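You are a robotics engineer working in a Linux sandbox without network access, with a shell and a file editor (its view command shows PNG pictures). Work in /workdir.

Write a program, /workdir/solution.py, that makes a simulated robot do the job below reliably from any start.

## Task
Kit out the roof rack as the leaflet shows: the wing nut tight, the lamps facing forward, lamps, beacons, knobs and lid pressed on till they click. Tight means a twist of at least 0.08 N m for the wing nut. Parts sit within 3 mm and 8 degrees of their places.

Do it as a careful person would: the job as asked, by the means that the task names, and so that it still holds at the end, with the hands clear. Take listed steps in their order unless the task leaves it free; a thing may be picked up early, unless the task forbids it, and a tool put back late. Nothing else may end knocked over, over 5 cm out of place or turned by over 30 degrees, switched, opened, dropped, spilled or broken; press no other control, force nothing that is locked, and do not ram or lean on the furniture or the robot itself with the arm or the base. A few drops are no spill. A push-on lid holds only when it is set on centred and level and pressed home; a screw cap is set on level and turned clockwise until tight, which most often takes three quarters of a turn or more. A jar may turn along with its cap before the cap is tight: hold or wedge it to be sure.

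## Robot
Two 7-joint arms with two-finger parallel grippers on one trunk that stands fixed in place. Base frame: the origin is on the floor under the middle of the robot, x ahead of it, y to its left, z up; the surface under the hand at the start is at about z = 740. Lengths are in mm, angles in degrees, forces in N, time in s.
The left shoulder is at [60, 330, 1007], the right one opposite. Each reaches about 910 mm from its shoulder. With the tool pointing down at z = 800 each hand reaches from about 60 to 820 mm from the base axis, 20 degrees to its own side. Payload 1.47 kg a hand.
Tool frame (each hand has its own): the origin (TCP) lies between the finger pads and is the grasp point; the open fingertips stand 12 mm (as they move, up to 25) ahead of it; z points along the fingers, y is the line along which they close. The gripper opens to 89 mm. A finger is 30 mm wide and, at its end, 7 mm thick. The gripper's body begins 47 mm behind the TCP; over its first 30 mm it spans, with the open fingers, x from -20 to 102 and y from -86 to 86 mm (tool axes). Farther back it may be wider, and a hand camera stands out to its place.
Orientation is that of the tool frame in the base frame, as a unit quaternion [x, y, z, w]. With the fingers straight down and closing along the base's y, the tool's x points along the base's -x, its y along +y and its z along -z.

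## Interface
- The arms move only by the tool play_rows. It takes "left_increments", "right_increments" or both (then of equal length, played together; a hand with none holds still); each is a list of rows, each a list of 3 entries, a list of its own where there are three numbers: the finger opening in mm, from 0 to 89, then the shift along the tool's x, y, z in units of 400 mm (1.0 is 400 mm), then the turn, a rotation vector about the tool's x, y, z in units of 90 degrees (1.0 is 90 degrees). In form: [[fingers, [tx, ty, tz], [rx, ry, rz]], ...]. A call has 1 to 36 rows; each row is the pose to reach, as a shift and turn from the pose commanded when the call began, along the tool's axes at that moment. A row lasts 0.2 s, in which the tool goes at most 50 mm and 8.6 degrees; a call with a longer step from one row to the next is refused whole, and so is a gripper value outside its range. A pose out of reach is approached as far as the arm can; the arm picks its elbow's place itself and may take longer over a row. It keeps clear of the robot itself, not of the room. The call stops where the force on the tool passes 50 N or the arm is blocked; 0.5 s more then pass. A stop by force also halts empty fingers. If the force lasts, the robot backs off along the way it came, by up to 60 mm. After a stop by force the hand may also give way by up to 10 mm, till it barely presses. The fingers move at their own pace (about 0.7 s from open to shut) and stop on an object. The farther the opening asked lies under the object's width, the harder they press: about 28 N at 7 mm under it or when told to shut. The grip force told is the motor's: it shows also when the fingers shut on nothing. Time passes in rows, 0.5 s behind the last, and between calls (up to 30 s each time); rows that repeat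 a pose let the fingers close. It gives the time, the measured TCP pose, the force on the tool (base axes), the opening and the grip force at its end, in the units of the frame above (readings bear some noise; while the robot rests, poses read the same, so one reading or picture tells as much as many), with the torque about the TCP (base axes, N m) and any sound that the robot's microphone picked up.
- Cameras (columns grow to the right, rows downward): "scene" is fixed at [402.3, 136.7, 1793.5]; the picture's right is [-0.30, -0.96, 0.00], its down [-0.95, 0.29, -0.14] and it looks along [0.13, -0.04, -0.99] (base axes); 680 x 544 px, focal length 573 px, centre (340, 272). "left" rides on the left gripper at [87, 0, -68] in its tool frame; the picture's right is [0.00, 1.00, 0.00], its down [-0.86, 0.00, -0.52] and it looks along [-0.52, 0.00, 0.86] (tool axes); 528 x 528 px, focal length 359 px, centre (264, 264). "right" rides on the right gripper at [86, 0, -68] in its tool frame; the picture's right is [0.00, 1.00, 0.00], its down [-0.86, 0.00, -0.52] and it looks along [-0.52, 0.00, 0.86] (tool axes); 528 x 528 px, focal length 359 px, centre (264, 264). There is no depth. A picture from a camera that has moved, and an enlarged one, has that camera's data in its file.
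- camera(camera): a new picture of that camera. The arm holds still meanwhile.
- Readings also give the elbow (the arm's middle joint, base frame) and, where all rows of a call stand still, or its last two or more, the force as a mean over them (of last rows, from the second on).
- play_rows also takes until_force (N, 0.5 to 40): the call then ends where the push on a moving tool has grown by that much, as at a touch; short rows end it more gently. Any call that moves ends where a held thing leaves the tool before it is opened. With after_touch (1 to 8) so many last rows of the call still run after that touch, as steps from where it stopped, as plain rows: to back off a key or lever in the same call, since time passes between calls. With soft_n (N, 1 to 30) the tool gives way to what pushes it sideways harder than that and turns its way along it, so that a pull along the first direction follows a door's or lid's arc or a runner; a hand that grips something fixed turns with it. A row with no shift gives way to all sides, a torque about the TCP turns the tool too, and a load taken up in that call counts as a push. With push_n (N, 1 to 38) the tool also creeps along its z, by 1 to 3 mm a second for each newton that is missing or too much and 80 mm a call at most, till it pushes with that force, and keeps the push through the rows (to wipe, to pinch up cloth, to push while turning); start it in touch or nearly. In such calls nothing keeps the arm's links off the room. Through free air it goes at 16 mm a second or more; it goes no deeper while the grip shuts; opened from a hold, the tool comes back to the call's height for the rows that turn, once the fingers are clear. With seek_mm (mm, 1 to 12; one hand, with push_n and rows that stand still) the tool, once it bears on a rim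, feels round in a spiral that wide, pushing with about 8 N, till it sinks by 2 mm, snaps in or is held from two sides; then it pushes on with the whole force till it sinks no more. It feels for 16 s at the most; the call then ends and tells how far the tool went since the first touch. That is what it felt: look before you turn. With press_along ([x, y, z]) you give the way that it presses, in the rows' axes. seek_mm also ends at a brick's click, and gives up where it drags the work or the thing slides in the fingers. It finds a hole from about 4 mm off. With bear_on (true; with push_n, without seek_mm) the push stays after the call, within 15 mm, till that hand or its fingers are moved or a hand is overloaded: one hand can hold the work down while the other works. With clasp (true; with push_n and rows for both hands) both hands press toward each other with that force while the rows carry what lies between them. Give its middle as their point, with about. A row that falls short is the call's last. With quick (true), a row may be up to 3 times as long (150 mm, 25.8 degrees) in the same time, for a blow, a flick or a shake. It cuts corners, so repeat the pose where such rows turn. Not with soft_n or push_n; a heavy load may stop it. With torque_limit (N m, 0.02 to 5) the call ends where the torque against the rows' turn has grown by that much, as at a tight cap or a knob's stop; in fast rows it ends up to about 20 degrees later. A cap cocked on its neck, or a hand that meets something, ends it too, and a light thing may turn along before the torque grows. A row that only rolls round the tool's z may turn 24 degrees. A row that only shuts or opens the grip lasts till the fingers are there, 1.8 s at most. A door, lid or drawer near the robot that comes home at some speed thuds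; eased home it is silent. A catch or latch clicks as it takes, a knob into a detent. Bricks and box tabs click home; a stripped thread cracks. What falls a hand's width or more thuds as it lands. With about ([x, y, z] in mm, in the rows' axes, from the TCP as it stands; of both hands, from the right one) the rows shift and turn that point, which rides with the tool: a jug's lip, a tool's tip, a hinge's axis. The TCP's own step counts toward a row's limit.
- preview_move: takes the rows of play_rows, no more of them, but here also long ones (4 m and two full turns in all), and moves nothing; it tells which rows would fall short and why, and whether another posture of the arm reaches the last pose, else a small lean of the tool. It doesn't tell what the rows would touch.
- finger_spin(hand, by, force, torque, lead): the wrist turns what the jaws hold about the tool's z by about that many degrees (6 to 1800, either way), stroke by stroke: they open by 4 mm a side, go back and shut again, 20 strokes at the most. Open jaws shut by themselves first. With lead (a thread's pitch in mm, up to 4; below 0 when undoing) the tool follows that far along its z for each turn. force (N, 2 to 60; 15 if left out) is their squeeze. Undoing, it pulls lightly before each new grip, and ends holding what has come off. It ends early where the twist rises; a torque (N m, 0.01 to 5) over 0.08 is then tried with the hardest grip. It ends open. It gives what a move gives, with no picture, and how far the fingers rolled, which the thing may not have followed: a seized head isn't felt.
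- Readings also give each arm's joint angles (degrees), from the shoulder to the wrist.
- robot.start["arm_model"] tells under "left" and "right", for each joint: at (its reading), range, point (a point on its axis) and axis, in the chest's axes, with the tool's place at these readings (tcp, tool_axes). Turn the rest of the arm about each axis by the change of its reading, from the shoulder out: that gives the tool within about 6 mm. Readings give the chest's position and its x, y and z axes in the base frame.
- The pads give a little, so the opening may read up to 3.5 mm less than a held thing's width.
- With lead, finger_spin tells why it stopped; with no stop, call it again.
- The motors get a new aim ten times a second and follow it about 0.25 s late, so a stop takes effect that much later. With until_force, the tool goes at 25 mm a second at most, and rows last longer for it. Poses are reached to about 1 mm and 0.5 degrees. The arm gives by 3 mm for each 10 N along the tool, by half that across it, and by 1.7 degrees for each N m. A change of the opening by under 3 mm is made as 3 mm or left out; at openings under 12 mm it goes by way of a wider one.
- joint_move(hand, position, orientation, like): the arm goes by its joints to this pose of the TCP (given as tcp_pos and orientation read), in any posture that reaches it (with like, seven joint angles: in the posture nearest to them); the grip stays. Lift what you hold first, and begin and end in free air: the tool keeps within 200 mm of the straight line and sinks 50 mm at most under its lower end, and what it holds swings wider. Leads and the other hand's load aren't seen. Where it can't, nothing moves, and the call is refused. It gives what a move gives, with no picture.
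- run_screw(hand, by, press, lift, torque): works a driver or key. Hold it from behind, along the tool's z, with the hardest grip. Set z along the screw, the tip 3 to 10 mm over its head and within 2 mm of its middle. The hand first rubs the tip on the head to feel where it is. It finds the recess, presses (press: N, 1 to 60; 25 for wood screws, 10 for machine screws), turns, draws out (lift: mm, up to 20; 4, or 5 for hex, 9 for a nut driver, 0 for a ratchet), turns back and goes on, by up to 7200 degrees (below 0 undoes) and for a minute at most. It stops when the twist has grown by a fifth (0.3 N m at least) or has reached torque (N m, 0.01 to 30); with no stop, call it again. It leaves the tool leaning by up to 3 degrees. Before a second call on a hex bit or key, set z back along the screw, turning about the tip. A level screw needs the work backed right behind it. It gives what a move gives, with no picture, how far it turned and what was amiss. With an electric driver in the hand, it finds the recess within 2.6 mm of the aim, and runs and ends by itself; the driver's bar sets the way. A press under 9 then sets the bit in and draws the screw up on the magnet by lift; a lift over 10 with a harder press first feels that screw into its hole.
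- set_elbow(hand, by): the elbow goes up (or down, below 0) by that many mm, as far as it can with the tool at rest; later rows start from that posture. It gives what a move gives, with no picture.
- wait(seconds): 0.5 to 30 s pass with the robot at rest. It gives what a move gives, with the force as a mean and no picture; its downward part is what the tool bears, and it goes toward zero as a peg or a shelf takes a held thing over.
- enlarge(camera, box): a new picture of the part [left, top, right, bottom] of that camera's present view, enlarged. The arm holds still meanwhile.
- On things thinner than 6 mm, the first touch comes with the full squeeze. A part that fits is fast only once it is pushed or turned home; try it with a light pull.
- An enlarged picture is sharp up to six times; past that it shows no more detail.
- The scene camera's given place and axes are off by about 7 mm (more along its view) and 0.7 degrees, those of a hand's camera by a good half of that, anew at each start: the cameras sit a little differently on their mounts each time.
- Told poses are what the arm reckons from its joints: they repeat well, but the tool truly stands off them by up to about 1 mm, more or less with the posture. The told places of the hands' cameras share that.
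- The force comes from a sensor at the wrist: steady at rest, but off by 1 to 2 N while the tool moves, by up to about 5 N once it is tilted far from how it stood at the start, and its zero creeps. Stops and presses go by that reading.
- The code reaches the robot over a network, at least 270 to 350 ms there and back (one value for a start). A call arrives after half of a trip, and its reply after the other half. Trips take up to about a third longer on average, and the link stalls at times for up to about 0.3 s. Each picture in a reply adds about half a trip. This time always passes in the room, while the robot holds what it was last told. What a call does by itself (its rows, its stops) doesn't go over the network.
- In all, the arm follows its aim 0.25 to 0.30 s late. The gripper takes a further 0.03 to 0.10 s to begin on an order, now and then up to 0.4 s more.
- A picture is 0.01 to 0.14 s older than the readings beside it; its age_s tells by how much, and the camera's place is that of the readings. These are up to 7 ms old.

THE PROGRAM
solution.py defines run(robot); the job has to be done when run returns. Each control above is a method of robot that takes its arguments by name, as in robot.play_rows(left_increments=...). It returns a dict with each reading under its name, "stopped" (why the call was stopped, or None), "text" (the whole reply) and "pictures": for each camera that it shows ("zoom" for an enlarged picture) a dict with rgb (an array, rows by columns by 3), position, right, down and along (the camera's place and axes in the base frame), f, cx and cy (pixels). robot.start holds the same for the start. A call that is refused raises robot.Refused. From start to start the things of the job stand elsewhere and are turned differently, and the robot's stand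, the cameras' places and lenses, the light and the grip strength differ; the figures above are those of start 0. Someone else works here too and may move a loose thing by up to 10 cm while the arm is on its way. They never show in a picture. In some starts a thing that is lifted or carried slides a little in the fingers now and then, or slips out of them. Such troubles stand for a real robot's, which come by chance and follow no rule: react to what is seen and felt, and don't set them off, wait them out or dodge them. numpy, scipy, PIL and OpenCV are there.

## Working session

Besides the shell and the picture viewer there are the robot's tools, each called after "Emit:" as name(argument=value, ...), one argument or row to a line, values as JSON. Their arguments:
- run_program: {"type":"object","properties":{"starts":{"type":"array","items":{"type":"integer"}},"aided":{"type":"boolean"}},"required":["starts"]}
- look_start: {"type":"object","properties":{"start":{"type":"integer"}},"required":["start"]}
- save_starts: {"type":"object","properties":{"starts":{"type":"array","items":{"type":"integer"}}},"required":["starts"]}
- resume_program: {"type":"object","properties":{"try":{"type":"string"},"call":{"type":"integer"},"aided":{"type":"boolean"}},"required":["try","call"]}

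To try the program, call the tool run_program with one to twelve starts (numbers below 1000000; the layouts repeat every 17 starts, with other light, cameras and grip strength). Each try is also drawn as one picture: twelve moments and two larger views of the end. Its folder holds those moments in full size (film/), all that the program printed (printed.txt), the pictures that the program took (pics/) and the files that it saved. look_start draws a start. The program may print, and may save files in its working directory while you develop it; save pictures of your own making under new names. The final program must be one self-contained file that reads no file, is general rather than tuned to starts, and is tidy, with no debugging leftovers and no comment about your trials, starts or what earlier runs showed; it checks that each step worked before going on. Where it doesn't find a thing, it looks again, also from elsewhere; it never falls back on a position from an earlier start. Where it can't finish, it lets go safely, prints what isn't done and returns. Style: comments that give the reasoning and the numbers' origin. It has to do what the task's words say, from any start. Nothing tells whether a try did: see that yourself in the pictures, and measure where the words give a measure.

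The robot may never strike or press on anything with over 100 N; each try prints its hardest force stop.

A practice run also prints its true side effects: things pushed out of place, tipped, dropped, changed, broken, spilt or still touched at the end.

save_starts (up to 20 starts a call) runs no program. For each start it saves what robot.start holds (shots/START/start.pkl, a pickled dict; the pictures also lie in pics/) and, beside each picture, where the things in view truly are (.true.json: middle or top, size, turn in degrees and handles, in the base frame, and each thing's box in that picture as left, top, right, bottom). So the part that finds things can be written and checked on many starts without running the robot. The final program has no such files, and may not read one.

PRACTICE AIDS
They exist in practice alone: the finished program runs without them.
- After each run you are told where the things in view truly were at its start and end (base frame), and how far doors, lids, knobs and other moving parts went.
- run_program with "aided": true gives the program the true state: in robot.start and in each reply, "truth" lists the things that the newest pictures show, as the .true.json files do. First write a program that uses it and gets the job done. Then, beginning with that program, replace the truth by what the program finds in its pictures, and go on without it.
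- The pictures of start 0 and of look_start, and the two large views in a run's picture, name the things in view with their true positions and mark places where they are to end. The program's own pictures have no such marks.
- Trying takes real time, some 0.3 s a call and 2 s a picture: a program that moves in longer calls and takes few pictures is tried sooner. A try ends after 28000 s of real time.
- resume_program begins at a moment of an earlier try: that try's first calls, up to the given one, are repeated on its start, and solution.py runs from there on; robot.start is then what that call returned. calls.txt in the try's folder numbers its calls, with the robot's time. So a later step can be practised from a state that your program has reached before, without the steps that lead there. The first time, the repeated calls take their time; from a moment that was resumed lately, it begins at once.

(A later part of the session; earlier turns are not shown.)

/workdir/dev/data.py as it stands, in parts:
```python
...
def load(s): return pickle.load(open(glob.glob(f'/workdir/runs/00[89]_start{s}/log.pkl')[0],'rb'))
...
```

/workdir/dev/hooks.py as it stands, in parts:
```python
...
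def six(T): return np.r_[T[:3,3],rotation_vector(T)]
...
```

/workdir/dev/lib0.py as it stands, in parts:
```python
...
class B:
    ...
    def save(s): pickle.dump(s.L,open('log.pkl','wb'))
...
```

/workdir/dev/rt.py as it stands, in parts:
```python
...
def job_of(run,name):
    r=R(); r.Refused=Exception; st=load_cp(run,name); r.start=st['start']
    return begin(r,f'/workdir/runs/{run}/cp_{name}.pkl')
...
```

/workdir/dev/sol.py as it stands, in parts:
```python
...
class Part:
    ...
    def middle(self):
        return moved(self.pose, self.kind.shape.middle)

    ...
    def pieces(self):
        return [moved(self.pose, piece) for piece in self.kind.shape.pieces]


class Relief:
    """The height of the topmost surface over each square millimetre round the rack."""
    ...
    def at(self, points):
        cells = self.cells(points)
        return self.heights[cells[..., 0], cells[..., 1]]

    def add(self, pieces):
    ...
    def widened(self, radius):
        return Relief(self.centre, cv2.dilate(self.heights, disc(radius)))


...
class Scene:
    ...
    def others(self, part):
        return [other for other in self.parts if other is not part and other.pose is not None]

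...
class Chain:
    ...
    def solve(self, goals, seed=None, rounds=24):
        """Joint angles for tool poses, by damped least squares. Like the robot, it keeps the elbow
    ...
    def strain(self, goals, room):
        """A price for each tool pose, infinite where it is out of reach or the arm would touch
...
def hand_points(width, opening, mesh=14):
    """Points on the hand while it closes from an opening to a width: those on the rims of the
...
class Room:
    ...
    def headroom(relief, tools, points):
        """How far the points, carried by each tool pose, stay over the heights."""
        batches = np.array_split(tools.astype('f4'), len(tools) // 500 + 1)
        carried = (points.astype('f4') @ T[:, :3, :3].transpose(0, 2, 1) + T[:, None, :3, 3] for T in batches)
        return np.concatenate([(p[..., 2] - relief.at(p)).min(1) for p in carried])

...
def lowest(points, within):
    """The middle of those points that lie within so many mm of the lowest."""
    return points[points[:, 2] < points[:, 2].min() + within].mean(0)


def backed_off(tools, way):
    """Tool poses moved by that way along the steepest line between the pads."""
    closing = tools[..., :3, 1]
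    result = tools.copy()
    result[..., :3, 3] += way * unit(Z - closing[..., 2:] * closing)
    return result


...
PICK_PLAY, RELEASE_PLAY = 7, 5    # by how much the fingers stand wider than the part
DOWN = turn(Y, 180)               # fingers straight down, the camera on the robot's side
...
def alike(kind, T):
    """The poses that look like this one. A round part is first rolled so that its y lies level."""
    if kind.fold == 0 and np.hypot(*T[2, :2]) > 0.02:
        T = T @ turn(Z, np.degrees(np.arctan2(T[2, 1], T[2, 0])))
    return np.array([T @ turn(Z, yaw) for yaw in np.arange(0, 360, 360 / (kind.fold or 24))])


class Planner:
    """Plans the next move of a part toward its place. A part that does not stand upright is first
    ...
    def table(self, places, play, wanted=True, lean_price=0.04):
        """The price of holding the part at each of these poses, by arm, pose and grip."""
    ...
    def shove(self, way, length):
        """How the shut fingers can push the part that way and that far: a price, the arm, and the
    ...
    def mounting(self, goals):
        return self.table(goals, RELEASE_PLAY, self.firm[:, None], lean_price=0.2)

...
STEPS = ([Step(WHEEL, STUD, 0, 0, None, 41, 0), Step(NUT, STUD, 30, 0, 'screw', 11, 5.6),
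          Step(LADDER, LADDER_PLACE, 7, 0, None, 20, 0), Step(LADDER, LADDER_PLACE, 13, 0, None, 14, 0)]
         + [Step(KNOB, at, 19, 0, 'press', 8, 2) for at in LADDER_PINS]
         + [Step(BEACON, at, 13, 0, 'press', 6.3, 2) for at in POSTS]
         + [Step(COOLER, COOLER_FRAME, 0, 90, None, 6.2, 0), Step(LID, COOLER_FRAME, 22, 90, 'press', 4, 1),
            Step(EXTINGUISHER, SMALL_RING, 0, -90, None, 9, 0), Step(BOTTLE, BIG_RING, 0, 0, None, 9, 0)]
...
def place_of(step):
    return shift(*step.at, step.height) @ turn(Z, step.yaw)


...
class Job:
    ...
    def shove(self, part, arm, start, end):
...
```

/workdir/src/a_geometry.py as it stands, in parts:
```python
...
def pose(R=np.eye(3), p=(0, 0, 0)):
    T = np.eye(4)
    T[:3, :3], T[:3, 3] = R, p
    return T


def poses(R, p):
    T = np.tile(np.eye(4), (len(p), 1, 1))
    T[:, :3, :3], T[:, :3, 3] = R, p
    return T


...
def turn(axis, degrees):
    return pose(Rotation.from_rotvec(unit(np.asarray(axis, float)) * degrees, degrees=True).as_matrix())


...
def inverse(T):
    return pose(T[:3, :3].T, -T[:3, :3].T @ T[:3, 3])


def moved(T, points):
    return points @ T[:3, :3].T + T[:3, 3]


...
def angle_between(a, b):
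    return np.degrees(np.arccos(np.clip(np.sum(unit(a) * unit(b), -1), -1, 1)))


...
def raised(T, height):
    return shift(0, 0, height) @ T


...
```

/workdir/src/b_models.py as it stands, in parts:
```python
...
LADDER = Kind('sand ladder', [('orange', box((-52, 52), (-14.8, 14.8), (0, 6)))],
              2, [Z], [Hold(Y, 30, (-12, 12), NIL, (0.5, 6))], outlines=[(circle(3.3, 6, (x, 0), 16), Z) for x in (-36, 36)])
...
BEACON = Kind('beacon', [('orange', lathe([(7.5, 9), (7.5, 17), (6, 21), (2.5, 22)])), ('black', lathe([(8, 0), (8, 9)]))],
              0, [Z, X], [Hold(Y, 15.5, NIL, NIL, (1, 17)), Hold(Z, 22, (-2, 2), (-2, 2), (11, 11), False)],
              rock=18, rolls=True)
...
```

```bash
cd /workdir/dev; export OMP_NUM_THREADS=1 OPENBLAS_NUM_THREADS=1; cat > why2.py <<'EOF'
from rt import *
def picture(sc,room,mid,span=260):
    g=np.arange(-span,span,1.); P=np.stack(np.broadcast_arrays(mid[0]-g[:,None],mid[1]-g[None],0.),-1)
    h=room.tight.at(P)-sc.table
    return cv2.applyColorMap((np.sqrt(h.clip(0,320)/320)*255).astype('u1'),cv2.COLORMAP_VIRIDIS)
def why(job,p):
    sc,arms=job.scene,job.arms; pl=Planner(sc,arms,p,True); room=pl.room
    tools=p.pose@pl.grips; lean=angle_between(tools[:,0,:3,2],-Z); sl=np.abs(tools[:,0,2,1])
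    j=np.nonzero((lean<72)&(sl<.53))[0]; out=[]
    for w in sorted(set(pl.widths[j])):
        jj=j[pl.widths[j]==w]; a_,k_=np.nonzero(np.isfinite(pl.prices[jj])); T=tools[jj[a_],k_]
        if not len(T): continue
        f,r=hand_points(w,w+7,6); hf=room.headroom(room.tight,T,f)-1; hr=room.headroom(room.roomy,T,r)-room.margin; hb=room.headroom(room.tight,backed_off(T,14),f)-1
        free=(hf>0)&(hr>0)&(hb>0); T=T[free]
        if not len(T): print('w',w,'no free'); continue
        for arm in arms:
            q,ok,pts=arm.chain.solve(T); st=arm.chain.strain(T,room)
            links=np.stack([pts[:,6],pts[:,5],(pts[:,5]+pts[:,3])/2],1); lk=(links[...,2]-70>room.wide.at(links)).all(1)
            print('w',w,arm.side,'free',len(T),'leans',np.unique(angle_between(T[:,:3,2],-Z).round()).tolist()[:12],'reached',ok.sum(),'links ok',(ok&lk).sum(),'fine',np.isfinite(st).sum())
            if ok.any(): print('    ',np.unique(np.degrees(q[ok][:,3:]).round(-1),axis=0)[:6].tolist())
    return room
if __name__=='__main__':
    job=job_of('036_start130','486'); sc=job.scene; p=[q for q in sc.parts if q.kind is BEACON and q.place is None][0]
    print(moved(inverse(sc.station),p.middle),moved(inverse(sc.station),sc.leaflet[0]).round()[[0,4]])
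    room=why(job,p); cv2.imwrite('/workdir/view/a.png',picture(sc,room,p.middle))
    job=job_of('036_start132','280'); sc=job.scene; p=[q for q in sc.parts if q.kind is LADDER and q.place is None][0]
    pl=Planner(sc,job.arms,p); goal=sc.rack@place_of(STEPS[3]); starts,goals=alike(p.kind,p.pose),alike(p.kind,goal)
    tk=pl.table(starts,PICK_PLAY); mo=pl.mounting(goals); print(np.isfinite(tk).sum((1,2,3)),np.isfinite(mo).sum((1,2,3)),np.isfinite(tk.min(1)+pl.prices+mo.min(1)).sum((1,2)))
    for a,g,j,k in np.argwhere(np.isfinite(mo))[:12]: print(a,g,j,k,six(goals[g]@pl.grips[j,k]),mo[a,g,j,k],pl.prices[j,k])
    print([(q.kind.name,moved(inverse(sc.rack),q.middle).round().tolist()) for q in sc.others(p) if np.linalg.norm(q.middle-goal[:3,3])<130])
EOF
python why2.py 2>&1 | cut -c1-260
```

```text
[244.91 247.65 -22.35] [[ 211. -213.  -30.]
 [ 227.  231.  -30.]]
w 15.5 no free
w 17.0 no free
w 18.0 no free
w 19.0 no free
w 20.0 no free
w 22.0 left free 16 leans [3.0, 6.0, 11.0] reached 0 links ok 0 fine 0
w 22.0 right free 16 leans [3.0, 6.0, 11.0] reached 0 links ok 0 fine 0
w 23.0 left free 26 leans [3.0, 8.0, 13.0, 18.0] reached 0 links ok 0 fine 0
w 23.0 right free 26 leans [3.0, 8.0, 13.0, 18.0] reached 0 links ok 0 fine 0
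w 24.0 left free 42 leans [4.0, 7.0, 9.0, 12.0, 14.0, 17.0, 19.0, 24.0, 39.0] reached 1 links ok 1 fine 0
     [[30.0, 30.0, 70.0, 100.0]]
w 24.0 right free 42 leans [4.0, 7.0, 9.0, 12.0, 14.0, 17.0, 19.0, 24.0, 39.0] reached 0 links ok 0 fine 0
w 25.0 left free 12 leans [11.0, 16.0] reached 2 links ok 0 fine 0
     [[40.0, 30.0, 70.0, 110.0]]
w 25.0 right free 12 leans [11.0, 16.0] reached 0 links ok 0 fine 0
w 26.0 no free
[448 476] [ 0 18] [0 0]
1 0 72 3 [667.96 -80.35 809.22 180.     0.34  -0.  ] 2.2856345 5.333333333333333
1 0 72 12 [662.96 -80.37 809.22 180.     0.34  -0.  ] 2.2856345 6.928571428571428
1 0 72 21 [672.96 -80.34 809.22 180.     0.34  -0.  ] 2.2856345 6.928571428571428
1 0 72 30 [658.96 -80.39 809.22 180.     0.34  -0.  ] 2.2856345 9.257575757575758
1 0 72 39 [676.96 -80.32 809.22 180.     0.34  -0.  ] 2.2856345 9.257575757575758
1 0 72 48 [655.96 -80.4  809.22 180.     0.34  -0.  ] 2.2856345 11.481481481481481
1 0 72 57 [679.96 -80.31 809.22 180.     0.34  -0.  ] 2.2856345 11.481481481481481
1 0 73 30 [661.02 -80.38 809.91 179.82   0.34  -7.85] 4.2685323 10.642857142857142
1 0 143 39 [ 674.89  -80.33  809.91 -179.82   -0.34   -7.85] 4.2446775 10.642857142857142
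1 1 0 3 [ 667.96  -80.35  809.22 -180.     -0.34   -0.  ] 2.2856345 5.333333333333333
1 1 0 12 [ 662.96  -80.37  809.22 -180.     -0.34   -0.  ] 2.2856345 6.928571428571428
1 1 0 21 [ 672.96  -80.34  809.22 -180.     -0.34   -0.  ] 2.2856345 6.928571428571428
[('wheel', [58.0, 27.0, 15.0]), ('sand ladder', [53.0, -52.0, 10.0]), ('wing nut', [58.0, 27.0, 38.0])]
```

View /workdir/view/a.png

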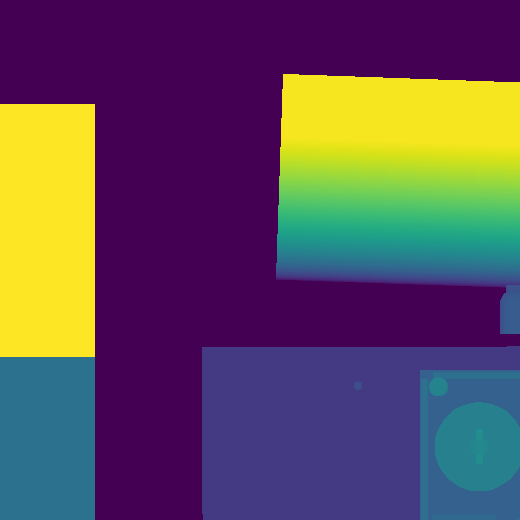

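```bash
cd /workdir/dev; export OMP_NUM_THREADS=1 OPENBLAS_NUM_THREADS=1; cat > t4.py <<'EOF'
from rt import *
job=job_of('036_start130','486'); sc=job.scene; p=[q for q in sc.parts if q.kind is BEACON and q.place is None][0]
pl=Planner(sc,job.arms,p,True); room=pl.room; arm=job.arms[0]
for yaw in range(0,360,30):
    s=pl.shove(turn(Z,yaw)[:3,0],30); print(yaw,s and (round(s[0],1),s[1].side,six(s[2]).round()))
fingers,rest=hand_points(0,0,6); length=30
alone = Relief(room.tight.centre, np.full_like(room.tight.heights, sc.table)).add(p.pieces()).widened(3)
steps=np.arange(-p.kind.shape.radius - 25, length + 3, 3)
for wy in 150,180:
  way=turn(Z,wy)[:3,0]
  for lean in 15,28,38,50:
    row=[]
    for yaw in range(0,360,30):
        R = turn(np.cross(p.middle - arm.chain.shoulder, Z), lean) @ turn(Z, yaw) @ DOWN
        low = lowest(moved(R, fingers), 2)
        tools = poses(R[:3, :3], [*p.middle[:2], sc.table + 2] - low + steps[:, None] * way)
        depth = -room.headroom(alone, tools, fingers)
        first = max(np.argmax(depth > 0) - 1, 0); sweep = slice(first, first + length // 3 + 3)
        lf,lr=np.max(1.5 - room.headroom(room.tight, tools[sweep], fingers)),np.max(room.margin - room.headroom(room.roomy, tools[sweep], rest))
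        st=arm.chain.strain(raised(tools[sweep][[0,-1]],0),room).max()
        row.append(f'{lf:.0f}/{lr:.0f}/{st:.0f}')
    print(wy,lean,' '.join(row))
EOF
python t4.py; python - <<'EOF'
import json,glob
for f in glob.glob('/workdir/shots/*/pics/*scene*.true.json')[:1]:
    d=json.load(open(f)); print([t['name'] for t in (d if isinstance(d,list) else d.get('things',[]))])
EOF
cat case.py | head -20; cat plan.py | head -50
```

```text
0 (np.float64(4.0), 'left', array([774., 322., 773., 162.,  43.,  40.]))
30 None
60 None
90 None
120 None
150 None
180 None
210 None
240 None
270 None
300 None
330 None
150 15 145/102/inf 123/100/inf 122/108/inf 126/109/inf 130/96/inf 136/150/inf 145/170/inf 123/100/inf 122/113/inf 126/109/inf 130/96/inf 136/92/inf
150 28 134/76/inf 114/71/7 124/71/1 130/73/1 124/71/1 131/81/1 134/95/1 114/71/1 124/69/1 130/73/1 124/71/1 131/72/1
150 38 130/62/inf 119/62/6 120/53/4 119/52/4 115/49/4 121/48/4 130/62/4 119/62/4 120/52/4 119/52/4 115/49/4 121/48/4
150 50 119/40/inf 118/45/inf 123/43/inf 129/52/inf 105/29/inf 114/36/inf 119/40/inf 118/45/inf 123/43/inf 129/52/inf 105/29/inf 114/36/inf
180 15 0/97/inf 1/99/inf 1/93/inf 0/110/inf 138/108/inf 136/160/inf 0/97/inf 1/99/inf 1/97/inf 0/110/inf 138/106/inf 136/88/inf
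180 28 0/78/inf 1/60/6 0/53/1 0/76/1 138/81/1 134/96/1 0/78/1 1/59/1 0/53/1 0/76/1 138/82/1 134/73/1
180 38 0/64/inf 1/42/6 0/45/4 135/66/4 134/67/4 106/62/4 0/64/4 1/43/4 0/45/4 135/66/4 134/67/4 106/61/4
180 50 -0/49/inf 1/37/inf 0/39/inf 25/60/inf 130/54/inf 107/51/inf -0/49/inf 1/38/inf 0/39/inf 25/60/inf 130/54/inf 107/51/inf
['model jerry can', 'model jerry can', 'model jerry can', 'model cooler', 'model gas bottle', 'model fire extinguisher', 'spare wheel', 'sand ladder', 'sand ladder', 'cooler lid', 'wing nut', 'ladder knob', 'ladder knob', 'beacon', 'beacon', 'spot lamp']
from plan import *
def case(a):
    s,k=map(int,a.split('_')); sc,arms=setup(s); P,i=pickle.load(open(f'/tmp/case{a}.pkl','rb'))
    for q,(T,pl) in zip(sc.parts,P): q.pose,q.place=T,pl
    return sc,arms,k,sc.parts[i]
def picture(sc,p,tag,R=90):
    rel=sc.relief(); c=rel.cells(p.middle); h=rel.heights[c[0]-R:c[0]+R,c[1]-R:c[1]+R][::-1,::-1]
    im=cv2.applyColorMap((np.sqrt(((h-sc.table)/80).clip(0,1))*255).astype('u1'),cv2.COLORMAP_TURBO); im=cv2.resize(im,(360,360),interpolation=cv2.INTER_NEAREST)
    cv2.putText(im,tag,(4,16),0,.55,(255,255,255),2); return im
if __name__=='__main__':
    ims=[]
    for a in sys.argv[1:]:
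        sc,arms,k,p=case(a); pl=Planner(sc,arms,p,[]); starts=alike(p.kind,p.pose); ims.append(picture(sc,p,a+' '+p.kind.name))
        t=pl.table(starts,PICK_PLAY); keep=[x.chain.strain for x in arms]
        for x in arms: x.chain.strain=lambda T,r:np.zeros(len(T))
        t0=pl.table(starts,PICK_PLAY)
        cnt=lambda t:{float(w):int(np.isfinite(t[:,:,pl.widths==w]).any(3).any(1).sum()) for w in set(pl.widths)}
        tools=starts[:,None]@pl.grips[:,0]; ok=np.isfinite(t0).any((0,3)); 
        print(a,p.kind.name,p.middle.round(),'up',p.pose[2,:3],'free',cnt(t0[:1]),'reach',cnt(t),'leans',np.percentile(angle_between(tools[ok][:,:3,2],-Z),[0,100]).round() if ok.any() else '')
    sheet(ims,4)
from det import *
class R: pass
def setup(s):
    V,T,o,sc=scene_of(s)
    for p,P in zip(sc.parts,pickle.load(open(f'/tmp/det{s}.pkl','rb'))): p.pose=P
    r=R(); r.start=pickle.load(open(f'/workdir/shots/{s%17}/start.pkl','rb'))
    return sc,[Arm(r,h) for h in('left','right')]
def land(sc,p,T):
    kind=p.kind; rest=kind.rest_near(T[2,:3]); sh=angle_between(rest,T[2,:3])
    P=about(moved(T,kind.shape.middle),swing(T[:3,:3]@rest,Z))@T; p.pose=shift(0,0,sc.ground.at(moved(P,kind.shape.middle))-moved(P,kind.shape.corners)[:,2].min())@P
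    return f" {'up' if rest[2]==1 else 'lay'}{sh:.0f}]"
def simulate(sc,arms,k,p,verbose=True):
    step=STEPS[k]; kind=step.kind; goal=sc.rack@place_of(step); t0=time.time(); first=p.pose
    out=f'{k} {kind.name} {moved(inverse(sc.station),p.middle)[:2].round()} t{angle_between(p.pose[:3,2],Z):.0f}:'; n=0; worst=0
    for n in range(1,7):
        try: m,fin=Planner(sc,arms,p,[]).plan(goal)
        except Cornered:
            pl=Planner(sc,arms,p,[],True); m=pl.shift_aside(); sh=None if m and m.price<26 else pl.best_shove(); worst=99
            if sh and (not m or sh[0]<m.price):
                way=(sh[3]-sh[2])[:3,3]; out+=f' [shove {sh[0]:.0f}'+land(sc,p,shift(way-6*unit(way))@p.pose)
            elif m: out+=f' [pinch {m.price:.0f}'+land(sc,p,m.end)
            else: out+=' STUCK'; break
            continue
        except Stuck as e: out+=' STUCK '+str(e); worst=999; break
        a,b=m.start@m.grip,m.end@m.grip; worst=max(worst,m.price)
        out+=f' [{m.arm.side[0]} {m.price:.0f} w{m.width:.0f} {angle_between(a[:3,2],-Z):.0f}>{angle_between(b[:3,2],-Z):.0f}'
        if fin: out+=']'; break
        out+=land(sc,p,m.end)
    p.pose=goal; p.place=place_of(step)
    return out+f' {time.time()-t0:.0f}s',n,worst
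if __name__=='__main__':
  for s in map(int,sys.argv[1:]):
    sc,arms=setup(s); print('==',s,s%17,sc.rack[:2,3]); N=0; t1=time.time()
    for k,step in enumerate(STEPS):
        p=sorted([p for p in sc.parts if p.kind is step.kind and p.place is None],key=lambda p:0 if p.pose is None else -p.middle[0])[0]
        if p.pose is None: print(k,'missing'); p.place=place_of(step); p.pose=sc.rack@p.place; continue
        pickle.dump(([(q.pose,q.place) for q in sc.parts],sc.parts.index(p)),open(f'/tmp/case{s}_{k}.pkl','wb'))
        out,n,worst=simulate(sc,arms,k,p); N+=n
        if worst>58 or n>3: print(out,flush=True)
    print('moves',N,round(time.time()-t1),'s',flush=True)
```

```bash
cd /workdir; for f in runs/02[38]*/log.txt runs/03[56]*/log.txt; do echo "$(basename $(dirname $f)) $(grep -E 'torque grew' $f | sed 's/.* M \[\(.*\)\] stopped in row \([0-9]*\).*/\1 row \2/' | awk '{print $3,$5}' | tr '\n' ' ') | $(grep '  twist' $f | awk '{print $NF}' | tr '\n' ' ') | $(grep -A12 -m1 -E '[0-9] twist' $f | grep -m1 'rack again' | sed 's/.*again//' | cut -c1-50)"; done; python -c "
from PIL import Image
im=Image.open('/workdir/runs/036_start133/film.png').crop((70,600,570,1000)).resize((1250,1000),Image.LANCZOS); im.save('/workdir/view/a.png')"
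```

```text
023_start120 0.18 7  | 0.22  | 
023_start121 0.05 7  | 0.11 0.15  | 
023_start124 0.08 15  | 0.13 0.21  | 
023_start125 0.1 18  | 0.01 0.03 0.01 0.03 0.03 0.01 0.02 0.07 0.14 0.15  |  [558.58 -56.77 769.5    0.08   0.25 -21.39] 0.71
028_start119 0.04 6  | 0.08 0.11 0.35  | 
028_start122 0.14 6  | 0.2  | 
028_start123 0.05 21  | 0.11 0.13 0.15 0.19  | 
028_start126 0.06 10  | 0.1 0.14 0.16 0.21  | 
035_start127 0.05 6  | 0.07 0.1 0.17 0.19  |  [ 0.19  0.1  -0.2  -0.05  0.27 -0.04] [0.74, 0.74
035_start128 0.22 14  | 0.25  |  [ 0.94 -0.63  0.23 -0.02  0.37 -0.56] [0.71, 0.71
035_start129 0.13 10  | 0.19  |  [-0.23 -0.01  0.48 -0.02  0.13  0.04] [0.75, 0.75
035_start140 0.1 14  | 0.14 0.17 0.32  |  [-0.28 -0.03  0.16 -0.11  0.21 -0.02] [0.74, 0.74
036_start130 0.08 10  | 0.13 0.15 0.19  |  [-0.05  0.49 -0.27  0.1   0.11  0.08] [0.79, 0.79
036_start131 0.17 7  | 0.19  |  [ 0.02  0.17  0.16  0.11 -0.08 -0.02] [0.73, 0.73
036_start132 0.22 14  | 0.26  |  [ 0.14  0.32 -0.09 -0.08  0.05  0.02] [0.75, 0.75
036_start133 0.15 14  | 0.12 0.17 0.23  |  [-2.59  6.02  0.19 -0.14 -0.11 -7.45] [0.25, 0.28
```

View /workdir/view/a.png

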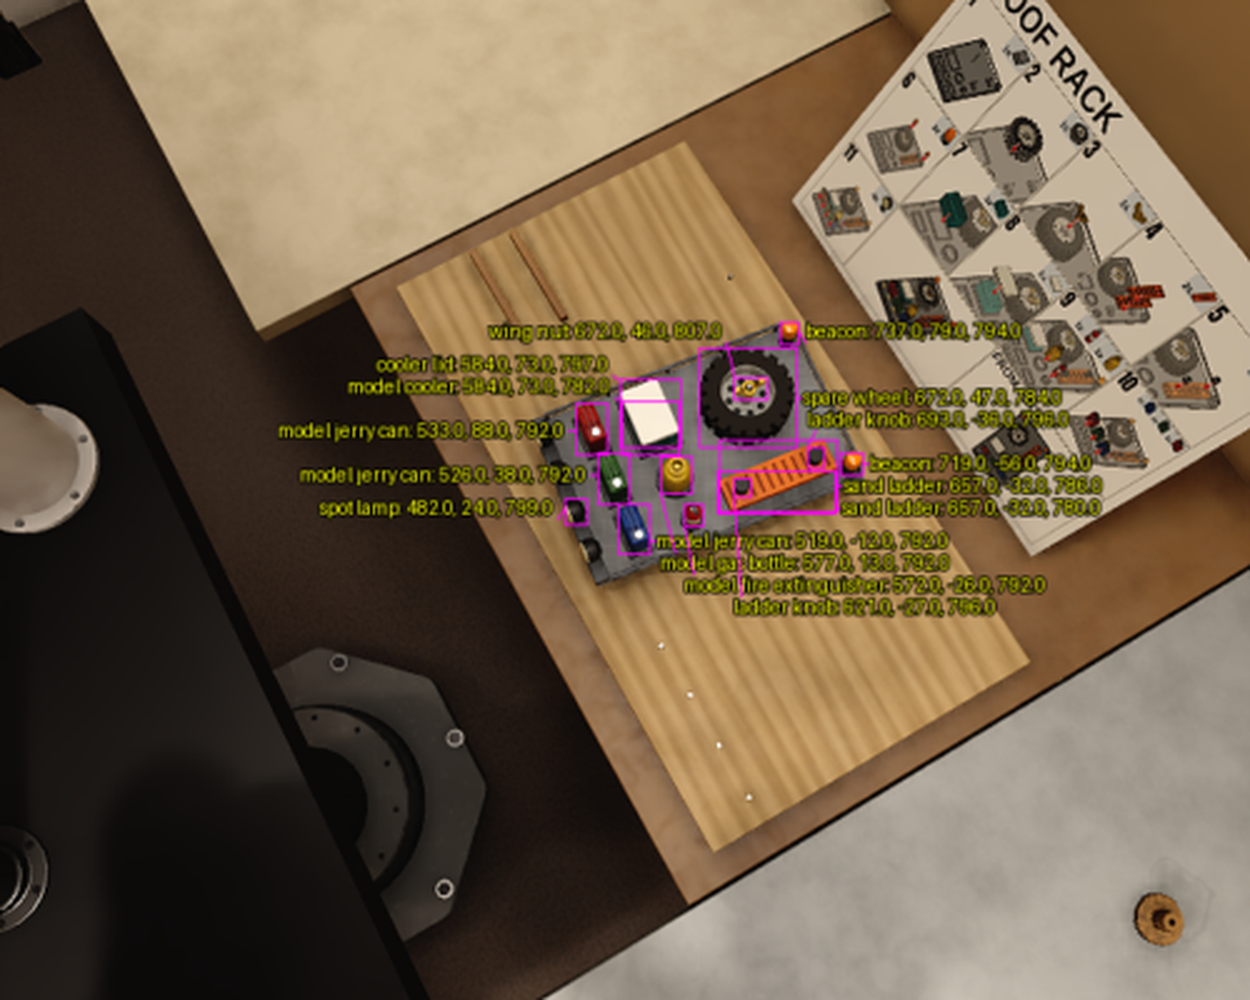

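```bash
cd /workdir; ls; wc -l src/*.py; cat build.sh; cat src/g_planner.py
```

```text
build.sh
dev
pics
runs
shots
solution.py
src
start0
view
   207 src/a_geometry.py
   202 src/b_models.py
   175 src/c_vision.py
   287 src/d_scene.py
   217 src/e_finder.py
   325 src/f_arm.py
   231 src/g_planner.py
   225 src/h_eyes.py
   422 src/i_job.py
  2291 total
#!/bin/bash
cd /workdir; cat src/*.py > dev/sol.py; grep -v '# DEV$' dev/sol.py > dev/final.py


# ---------------------------------------------------------------------------------------------
# Planning: which hand takes a part how, and where it puts it down.
# ---------------------------------------------------------------------------------------------

# A move takes a part with a tool pose in the part's own frame, and leaves it at a pose.
Move = collections.namedtuple('Move', 'price arm start grip width end')
PICK_PLAY, RELEASE_PLAY = 7, 5    # by how much the fingers stand wider than the part
DOWN = turn(Y, 180)               # fingers straight down, the camera on the robot's side

# Tool poses in a part's frame, by direction and place on the pad; each direction's width and
# firmness; and a price that rises as the pads cover less of their patches.
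Grips = collections.namedtuple('Grips', 'tools widths firm prices')


def grips_at(shape, closing, width, patches, firm, risk=0):
    """All ways to close the fingers along a direction on patches, which are sets of points."""
    places = box((0, -5, 5, -9, 9, -12, 12), [0], (-9, -4, 0, 1.5, 3, 4.5, 6.5, 9, 12))
    jaw, tip = shift(np.mean([patch.mean(0) for patch in patches], 0)) @ swing(Y, closing), fingertip(width)
    tools, covers = [], []
    for flip, pitch in itertools.product((0, 180), range(-180, 180, 5)):
        T = jaw @ turn(Y, pitch) @ turn(Z, flip) @ poses(np.eye(3), places - tip * Z)
        on_pads = [(patch - T[:, None, :3, 3]) @ T[:, :3, :3] - tip * Z for patch in patches]
        # The part must stay short of the links behind the fingers.
        deepest = tip - ((shape.corners - T[:, None, :3, 3]) @ T[0, :3, 2]).min(1)
        covers.append(np.min([((np.abs(p[..., 0]) < 14) & (p[..., 2] < -1.3) & (p[..., 2] > -36)).mean(1)
                              for p in on_pads], 0) * (deepest < 50))
        tools.append(T)
    share = np.array(covers) / max(np.max(covers), 0.2)
    prices = np.where(share > 0.3, 3 / np.maximum(share, 0.3) + np.abs(places[:, 0]) / 6 + risk, np.inf)
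    return Grips(np.array(tools), np.full(len(tools), width), np.full(len(tools), firm), prices)


def joined(grips):
    return Grips(*map(np.concatenate, zip(*grips)))


@functools.cache
def grips_of(kind):
    def patch(hold):
        return box(*(np.linspace(low, high, 1 + 15 * (high > low)) for low, high in (hold.xs, hold.ys, hold.zs)))

    return joined(grips_at(kind.shape, hold.closing, hold.width, [patch(hold)], hold.firm) for hold in kind.holds)


def pinches_of(part):
    """Grips that close level, at any yaw, on whatever stands out farthest. The part may turn in
    them, so they only serve to get it out of a corner. Rubber pads hold it while the line between
    the two contacts is within 40 degrees of the closing direction."""
    shape, grips = part.kind.shape, [grips_of(part.kind)]
    points = skin(shape.pieces, 1.5)
    for yaw in range(0, 180, 10):
        closing = turn(Z, yaw)[:3, 0] @ part.pose[:3, :3]
        along = points @ closing
        patches = [points[along > along.max() - 1.5], points[along < along.min() + 1.5]]
        askew = angle_between(patches[0].mean(0) - patches[1].mean(0), closing)
        if askew < 40 and np.ptp(along) < 80:
            thinned = [patch[::len(patch) // 40 + 1] for patch in patches]
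            grips.append(grips_at(shape, closing, np.ceil(np.ptp(along)), thinned, False, 2 + askew / 6))
    return joined(grips)


def alike(kind, T):
    """The poses that look like this one. A round part is first rolled so that its y lies level."""
    if kind.fold == 0 and np.hypot(*T[2, :2]) > 0.02:
        T = T @ turn(Z, np.degrees(np.arctan2(T[2, 1], T[2, 0])))
    return np.array([T @ turn(Z, yaw) for yaw in np.arange(0, 360, 360 / (kind.fold or 24))])


class Planner:
    """Plans the next move of a part toward its place. A part that does not stand upright is first
    stood on a free spot of the board: it is taken with the hand leaning one way and put down
    with it leaning the other way. Where no arm reaches for that, it is first laid down anew."""

    def __init__(self, scene, arms, part, cornered=False):
        self.scene, self.arms, self.part, self.kind = scene, arms, part, part.kind
        self.room = Room(scene, part, 6 if cornered else 14)
        self.grips, self.widths, self.firm, self.prices = pinches_of(part) if cornered else grips_of(part.kind)

    def table(self, places, play, wanted=True, lean_price=0.04):
        """The price of holding the part at each of these poses, by arm, pose and grip."""
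        tools = places[:, None] @ self.grips[:, 0]
        lean = angle_between(tools[..., :3, 2], -Z)
        slant = np.degrees(np.arcsin(np.abs(tools[..., 2, 1]).clip(0, 1)))
        possible = (lean < 72) & (slant < 32)
        price = np.full(lean.shape + self.prices.shape[1:], np.inf)
        for width in set(self.widths):
            i, j, k = np.nonzero((possible & (self.widths == width))[..., None] & np.isfinite(self.prices) & wanted)
            price[i, j, k] = self.room.crowding(places[i] @ self.grips[j, k], width, min(width + play, 89))
        price += (lean_price * lean + 0.08 * slant)[..., None]
        i, j = np.nonzero(np.isfinite(price).any(2))
        tools = places[i] @ self.grips[j, price[i, j].argmin(1)]
        strain = np.full((len(self.arms),) + lean.shape, np.inf)
        for a, arm in enumerate(self.arms if len(i) else []):
            strain[a, i, j] = arm.chain.strain(tools, self.room)
        return (price + strain[..., None]).astype('f4')

    def cheapest(self, starts, taking, ends, leaving):
        """The cheapest move by two tables, or None. The tables judge the reach only once for all
        places on the pad, so it is checked anew for the best moves, and for 50 mm over them."""
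        total = taking.min(1) + self.prices + leaving.min(1)
        best = np.argsort(total, axis=None)[:min(np.isfinite(total).sum(), 400)]
        for a, j, k in zip(*np.unravel_index(best, total.shape)):
            start, end = starts[taking[a, :, j, k].argmin()], ends[leaving[a, :, j, k].argmin()]
            tools = np.array([start, end]) @ self.grips[j, k]
            if self.arms[a].chain.solve(np.concatenate([tools, raised(tools, 50)]))[1].all():
                return Move(total[a, j, k], self.arms[a], start, self.grips[j, k], self.widths[j], end)
        return None

    def onward(self, places, leaving):
        """For each of these poses, the price of the cheapest move from it."""
        taking = self.table(places, PICK_PLAY, np.isfinite(leaving).any((0, 1)))
        return (taking + (self.prices + leaving.min(1))[:, None]).min((0, 2, 3))

    def spots(self):
        """A roomy spot on the board to either side of the rack, as near the robot as may be."""
        relief, station = self.scene.relief(self.part), self.scene.station
        raised = relief.heights > station[2, 3] + BOARD + 1
        space = Relief(relief.centre, cv2.distanceTransform((~raised).astype('u1'), cv2.DIST_L2, 5))
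        spots = []
        for side in 1, -1:
            grid = moved(station, box(np.arange(-145, 135, 5), side * np.arange(100, 280, 5), [BOARD]))
            merit = np.minimum(space.at(grid), 75) - 0.1 * np.linalg.norm(grid[:, :2] - [520, 100 * side], axis=1)
            spots.append(grid[np.where(space.at(grid) > self.kind.shape.radius + 8, merit, merit - 100).argmax()])
        return spots

    def resting(self, rest, spots, short=0, coming=Z):
        """Poses on these spots with that side up, at all yaws, and short of it by so many degrees."""
        R = swing(rest, Z)
        if short:
            R = R @ turn(np.cross(coming, rest), short)
        corners = moved(R, self.kind.shape.corners - self.kind.shape.middle)
        places = [shift(spot - corners[:, 2].min() * Z) @ turn(Z, yaw) @ R @ shift(-self.kind.shape.middle)
                  for spot in spots for yaw in range(0, 360, 30)]
        return np.array(places)

    def setting_down(self, rest, spots, coming, later, wanted):
        """Poses and table for putting the part down with that side up, with the later prices added."""
        shorts = (0, self.kind.rock / 2, self.kind.rock) if 45 < angle_between(coming, rest) < 135 else (0,)
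        ends = np.concatenate([self.resting(rest, spots, short, coming) for short in shorts])
        extra = np.concatenate([later + 8 * short / max(self.kind.rock, 1) for short in shorts])
        ends, extra = ends[np.isfinite(extra)], extra[np.isfinite(extra)]
        if not len(ends):
            raise Stuck(f'there is no spot from which the {self.kind.name} could go on')
        return ends, self.table(ends, PICK_PLAY, wanted) + extra[:, None, None].astype('f4')

    def shift_aside(self):
        """A move that takes the part to a free spot and leaves it lying as it does, or None."""
        starts = self.part.pose[None]
        taking = self.table(starts, PICK_PLAY)
        ends = self.resting(self.part.pose[2, :3], self.spots())
        return self.cheapest(starts, taking, ends, self.table(ends, PICK_PLAY, np.isfinite(taking).any((0, 1))))

    def shove(self, way, length):
        """How the shut fingers can push the part that way and that far: a price, the arm, and the
        tool poses before and after. They stay 1.5 mm over all else and reach 3 mm down the part."""
        part, room, (fingers, rest) = self.part, self.room, hand_points(0, 0, self.room.mesh)
        ahead = skin(part.pieces(), 3) + np.arange(0, length + 3, 2)[:, None, None] * way
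        blocked = np.sum(room.tight.at(ahead) > ahead[..., 2] + 3, 1)
        if blocked.max() > blocked[0] or blocked[-1] > blocked[0] / 2:
            return None
        alone = Relief(room.tight.centre, np.full_like(room.tight.heights, self.scene.table)).add(part.pieces()).widened(3)
        steps, options = np.arange(-part.kind.shape.radius - 25, length + 3, 3), []
        for arm, lean, yaw in itertools.product(self.arms, (0, -15, 15, 28, 38), range(0, 360, 30)):
            R = turn(np.cross(part.middle - arm.chain.shoulder, Z), lean) @ turn(Z, yaw) @ DOWN
            low = lowest(moved(R, fingers), 2)
            tools = poses(R[:3, :3], [*part.middle[:2], self.scene.table + 2] - low + steps[:, None] * way)
            depth = -room.headroom(alone, tools, fingers)
            first = max(np.argmax(depth > 0) - 1, 0)
            sweep = slice(first, first + length // 3 + 3)
            lift = max(np.max(1.5 - room.headroom(room.tight, tools[sweep], fingers)),
                       np.max(room.margin - room.headroom(room.roomy, tools[sweep], rest)))
            bite, ends = depth[sweep].max() - lift, raised(tools[sweep][[0, -1]], lift)
            if bite > 3:
                options.append((30 / bite + arm.chain.strain(ends, room).max(), arm, *ends))
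        return min((option for option in options if np.isfinite(option[0])), key=lambda option: option[0], default=None)

    def best_shove(self):
        """The shove after which the part is easiest to take, or None."""
        shape, options = self.kind.shape, []
        for length in 15, 30, 60:
            for yaw in range(0, 360, 30):
                way = turn(Z, yaw)[:3, 0]
                shove = self.shove(way, length)
                if shove:
                    middle, later = self.part.middle + length * way, Part(self.kind)
                    rest = self.kind.rest_near(self.part.pose[2, :3])
                    falling_flat = about(self.part.middle, swing(self.part.pose[:3, :3] @ rest, Z))
                    T = shift(length * way) @ falling_flat @ self.part.pose
                    later.pose = raised(T, self.scene.ground.at(middle) - moved(T, shape.corners)[:, 2].min())
                    self.grips, self.widths, self.firm, self.prices = pinches_of(later)
                    taking = (self.table(later.pose[None], PICK_PLAY) + self.prices).min()
                    # Where it still cannot be taken, it is at least to come nearer to the arm.
                    price = min(taking, np.linalg.norm(middle - shove[1].chain.shoulder) / 10) + shove[0]
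                    options.append((price, *shove[1:]))
            if options and min(option[0] for option in options) < 30:
                break
        return min(options, key=lambda option: option[0], default=None)

    def mounting(self, goals):
        return self.table(goals, RELEASE_PLAY, self.firm[:, None], lean_price=0.2)

    def reaches(self, goal):
        return np.isfinite(self.mounting(alike(self.kind, goal))).any()

    def plan(self, goal):
        """Returns the next move, and whether it ends at the goal."""
        starts, goals = alike(self.kind, self.part.pose), alike(self.kind, goal)
        taking = self.table(starts, PICK_PLAY)
        wanted = np.isfinite(taking).any((0, 1))
        mounting = self.mounting(goals)
        up = starts[0][2, :3]
        # The tilt of a small part is not seen well enough to make up for it, so it is stood flat first.
        upright = angle_between(up, Z) < (32 if self.kind.shape.radius > 40 else 4)
        direct = self.cheapest(starts, taking, goals, mounting) if upright else None
        if direct and direct.price < 25:
            return direct, True
        spots = self.spots()
        from_upright = self.onward(self.resting(Z, spots), mounting)
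        moves = [self.cheapest(starts, taking, *self.setting_down(Z, spots, up, from_upright, wanted))]
        if direct and (not moves[0] or direct.price < moves[0].price + 10):
            return direct, True
        # Laying it down anew is one more move, which is given the price of 10 for its own risks.
        if up[2] < 0.5 and any(r[2] == 0 for r in self.kind.rests) and (not moves[0] or moves[0].price > 45):
            rest = min((r for r in self.kind.rests if r[2] == 0), key=lambda r: angle_between(r, up))
            from_lying = self.onward(self.resting(rest, spots), self.setting_down(Z, spots, rest, from_upright, True)[1])
            moves.append(self.cheapest(starts, taking, *self.setting_down(rest, spots, up, from_lying + 10, wanted)))
        if not any(moves):
            raise Cornered(f'no hand can take the {self.kind.name} as it lies')
        return min((move for move in moves if move), key=lambda move: move.price), False
```

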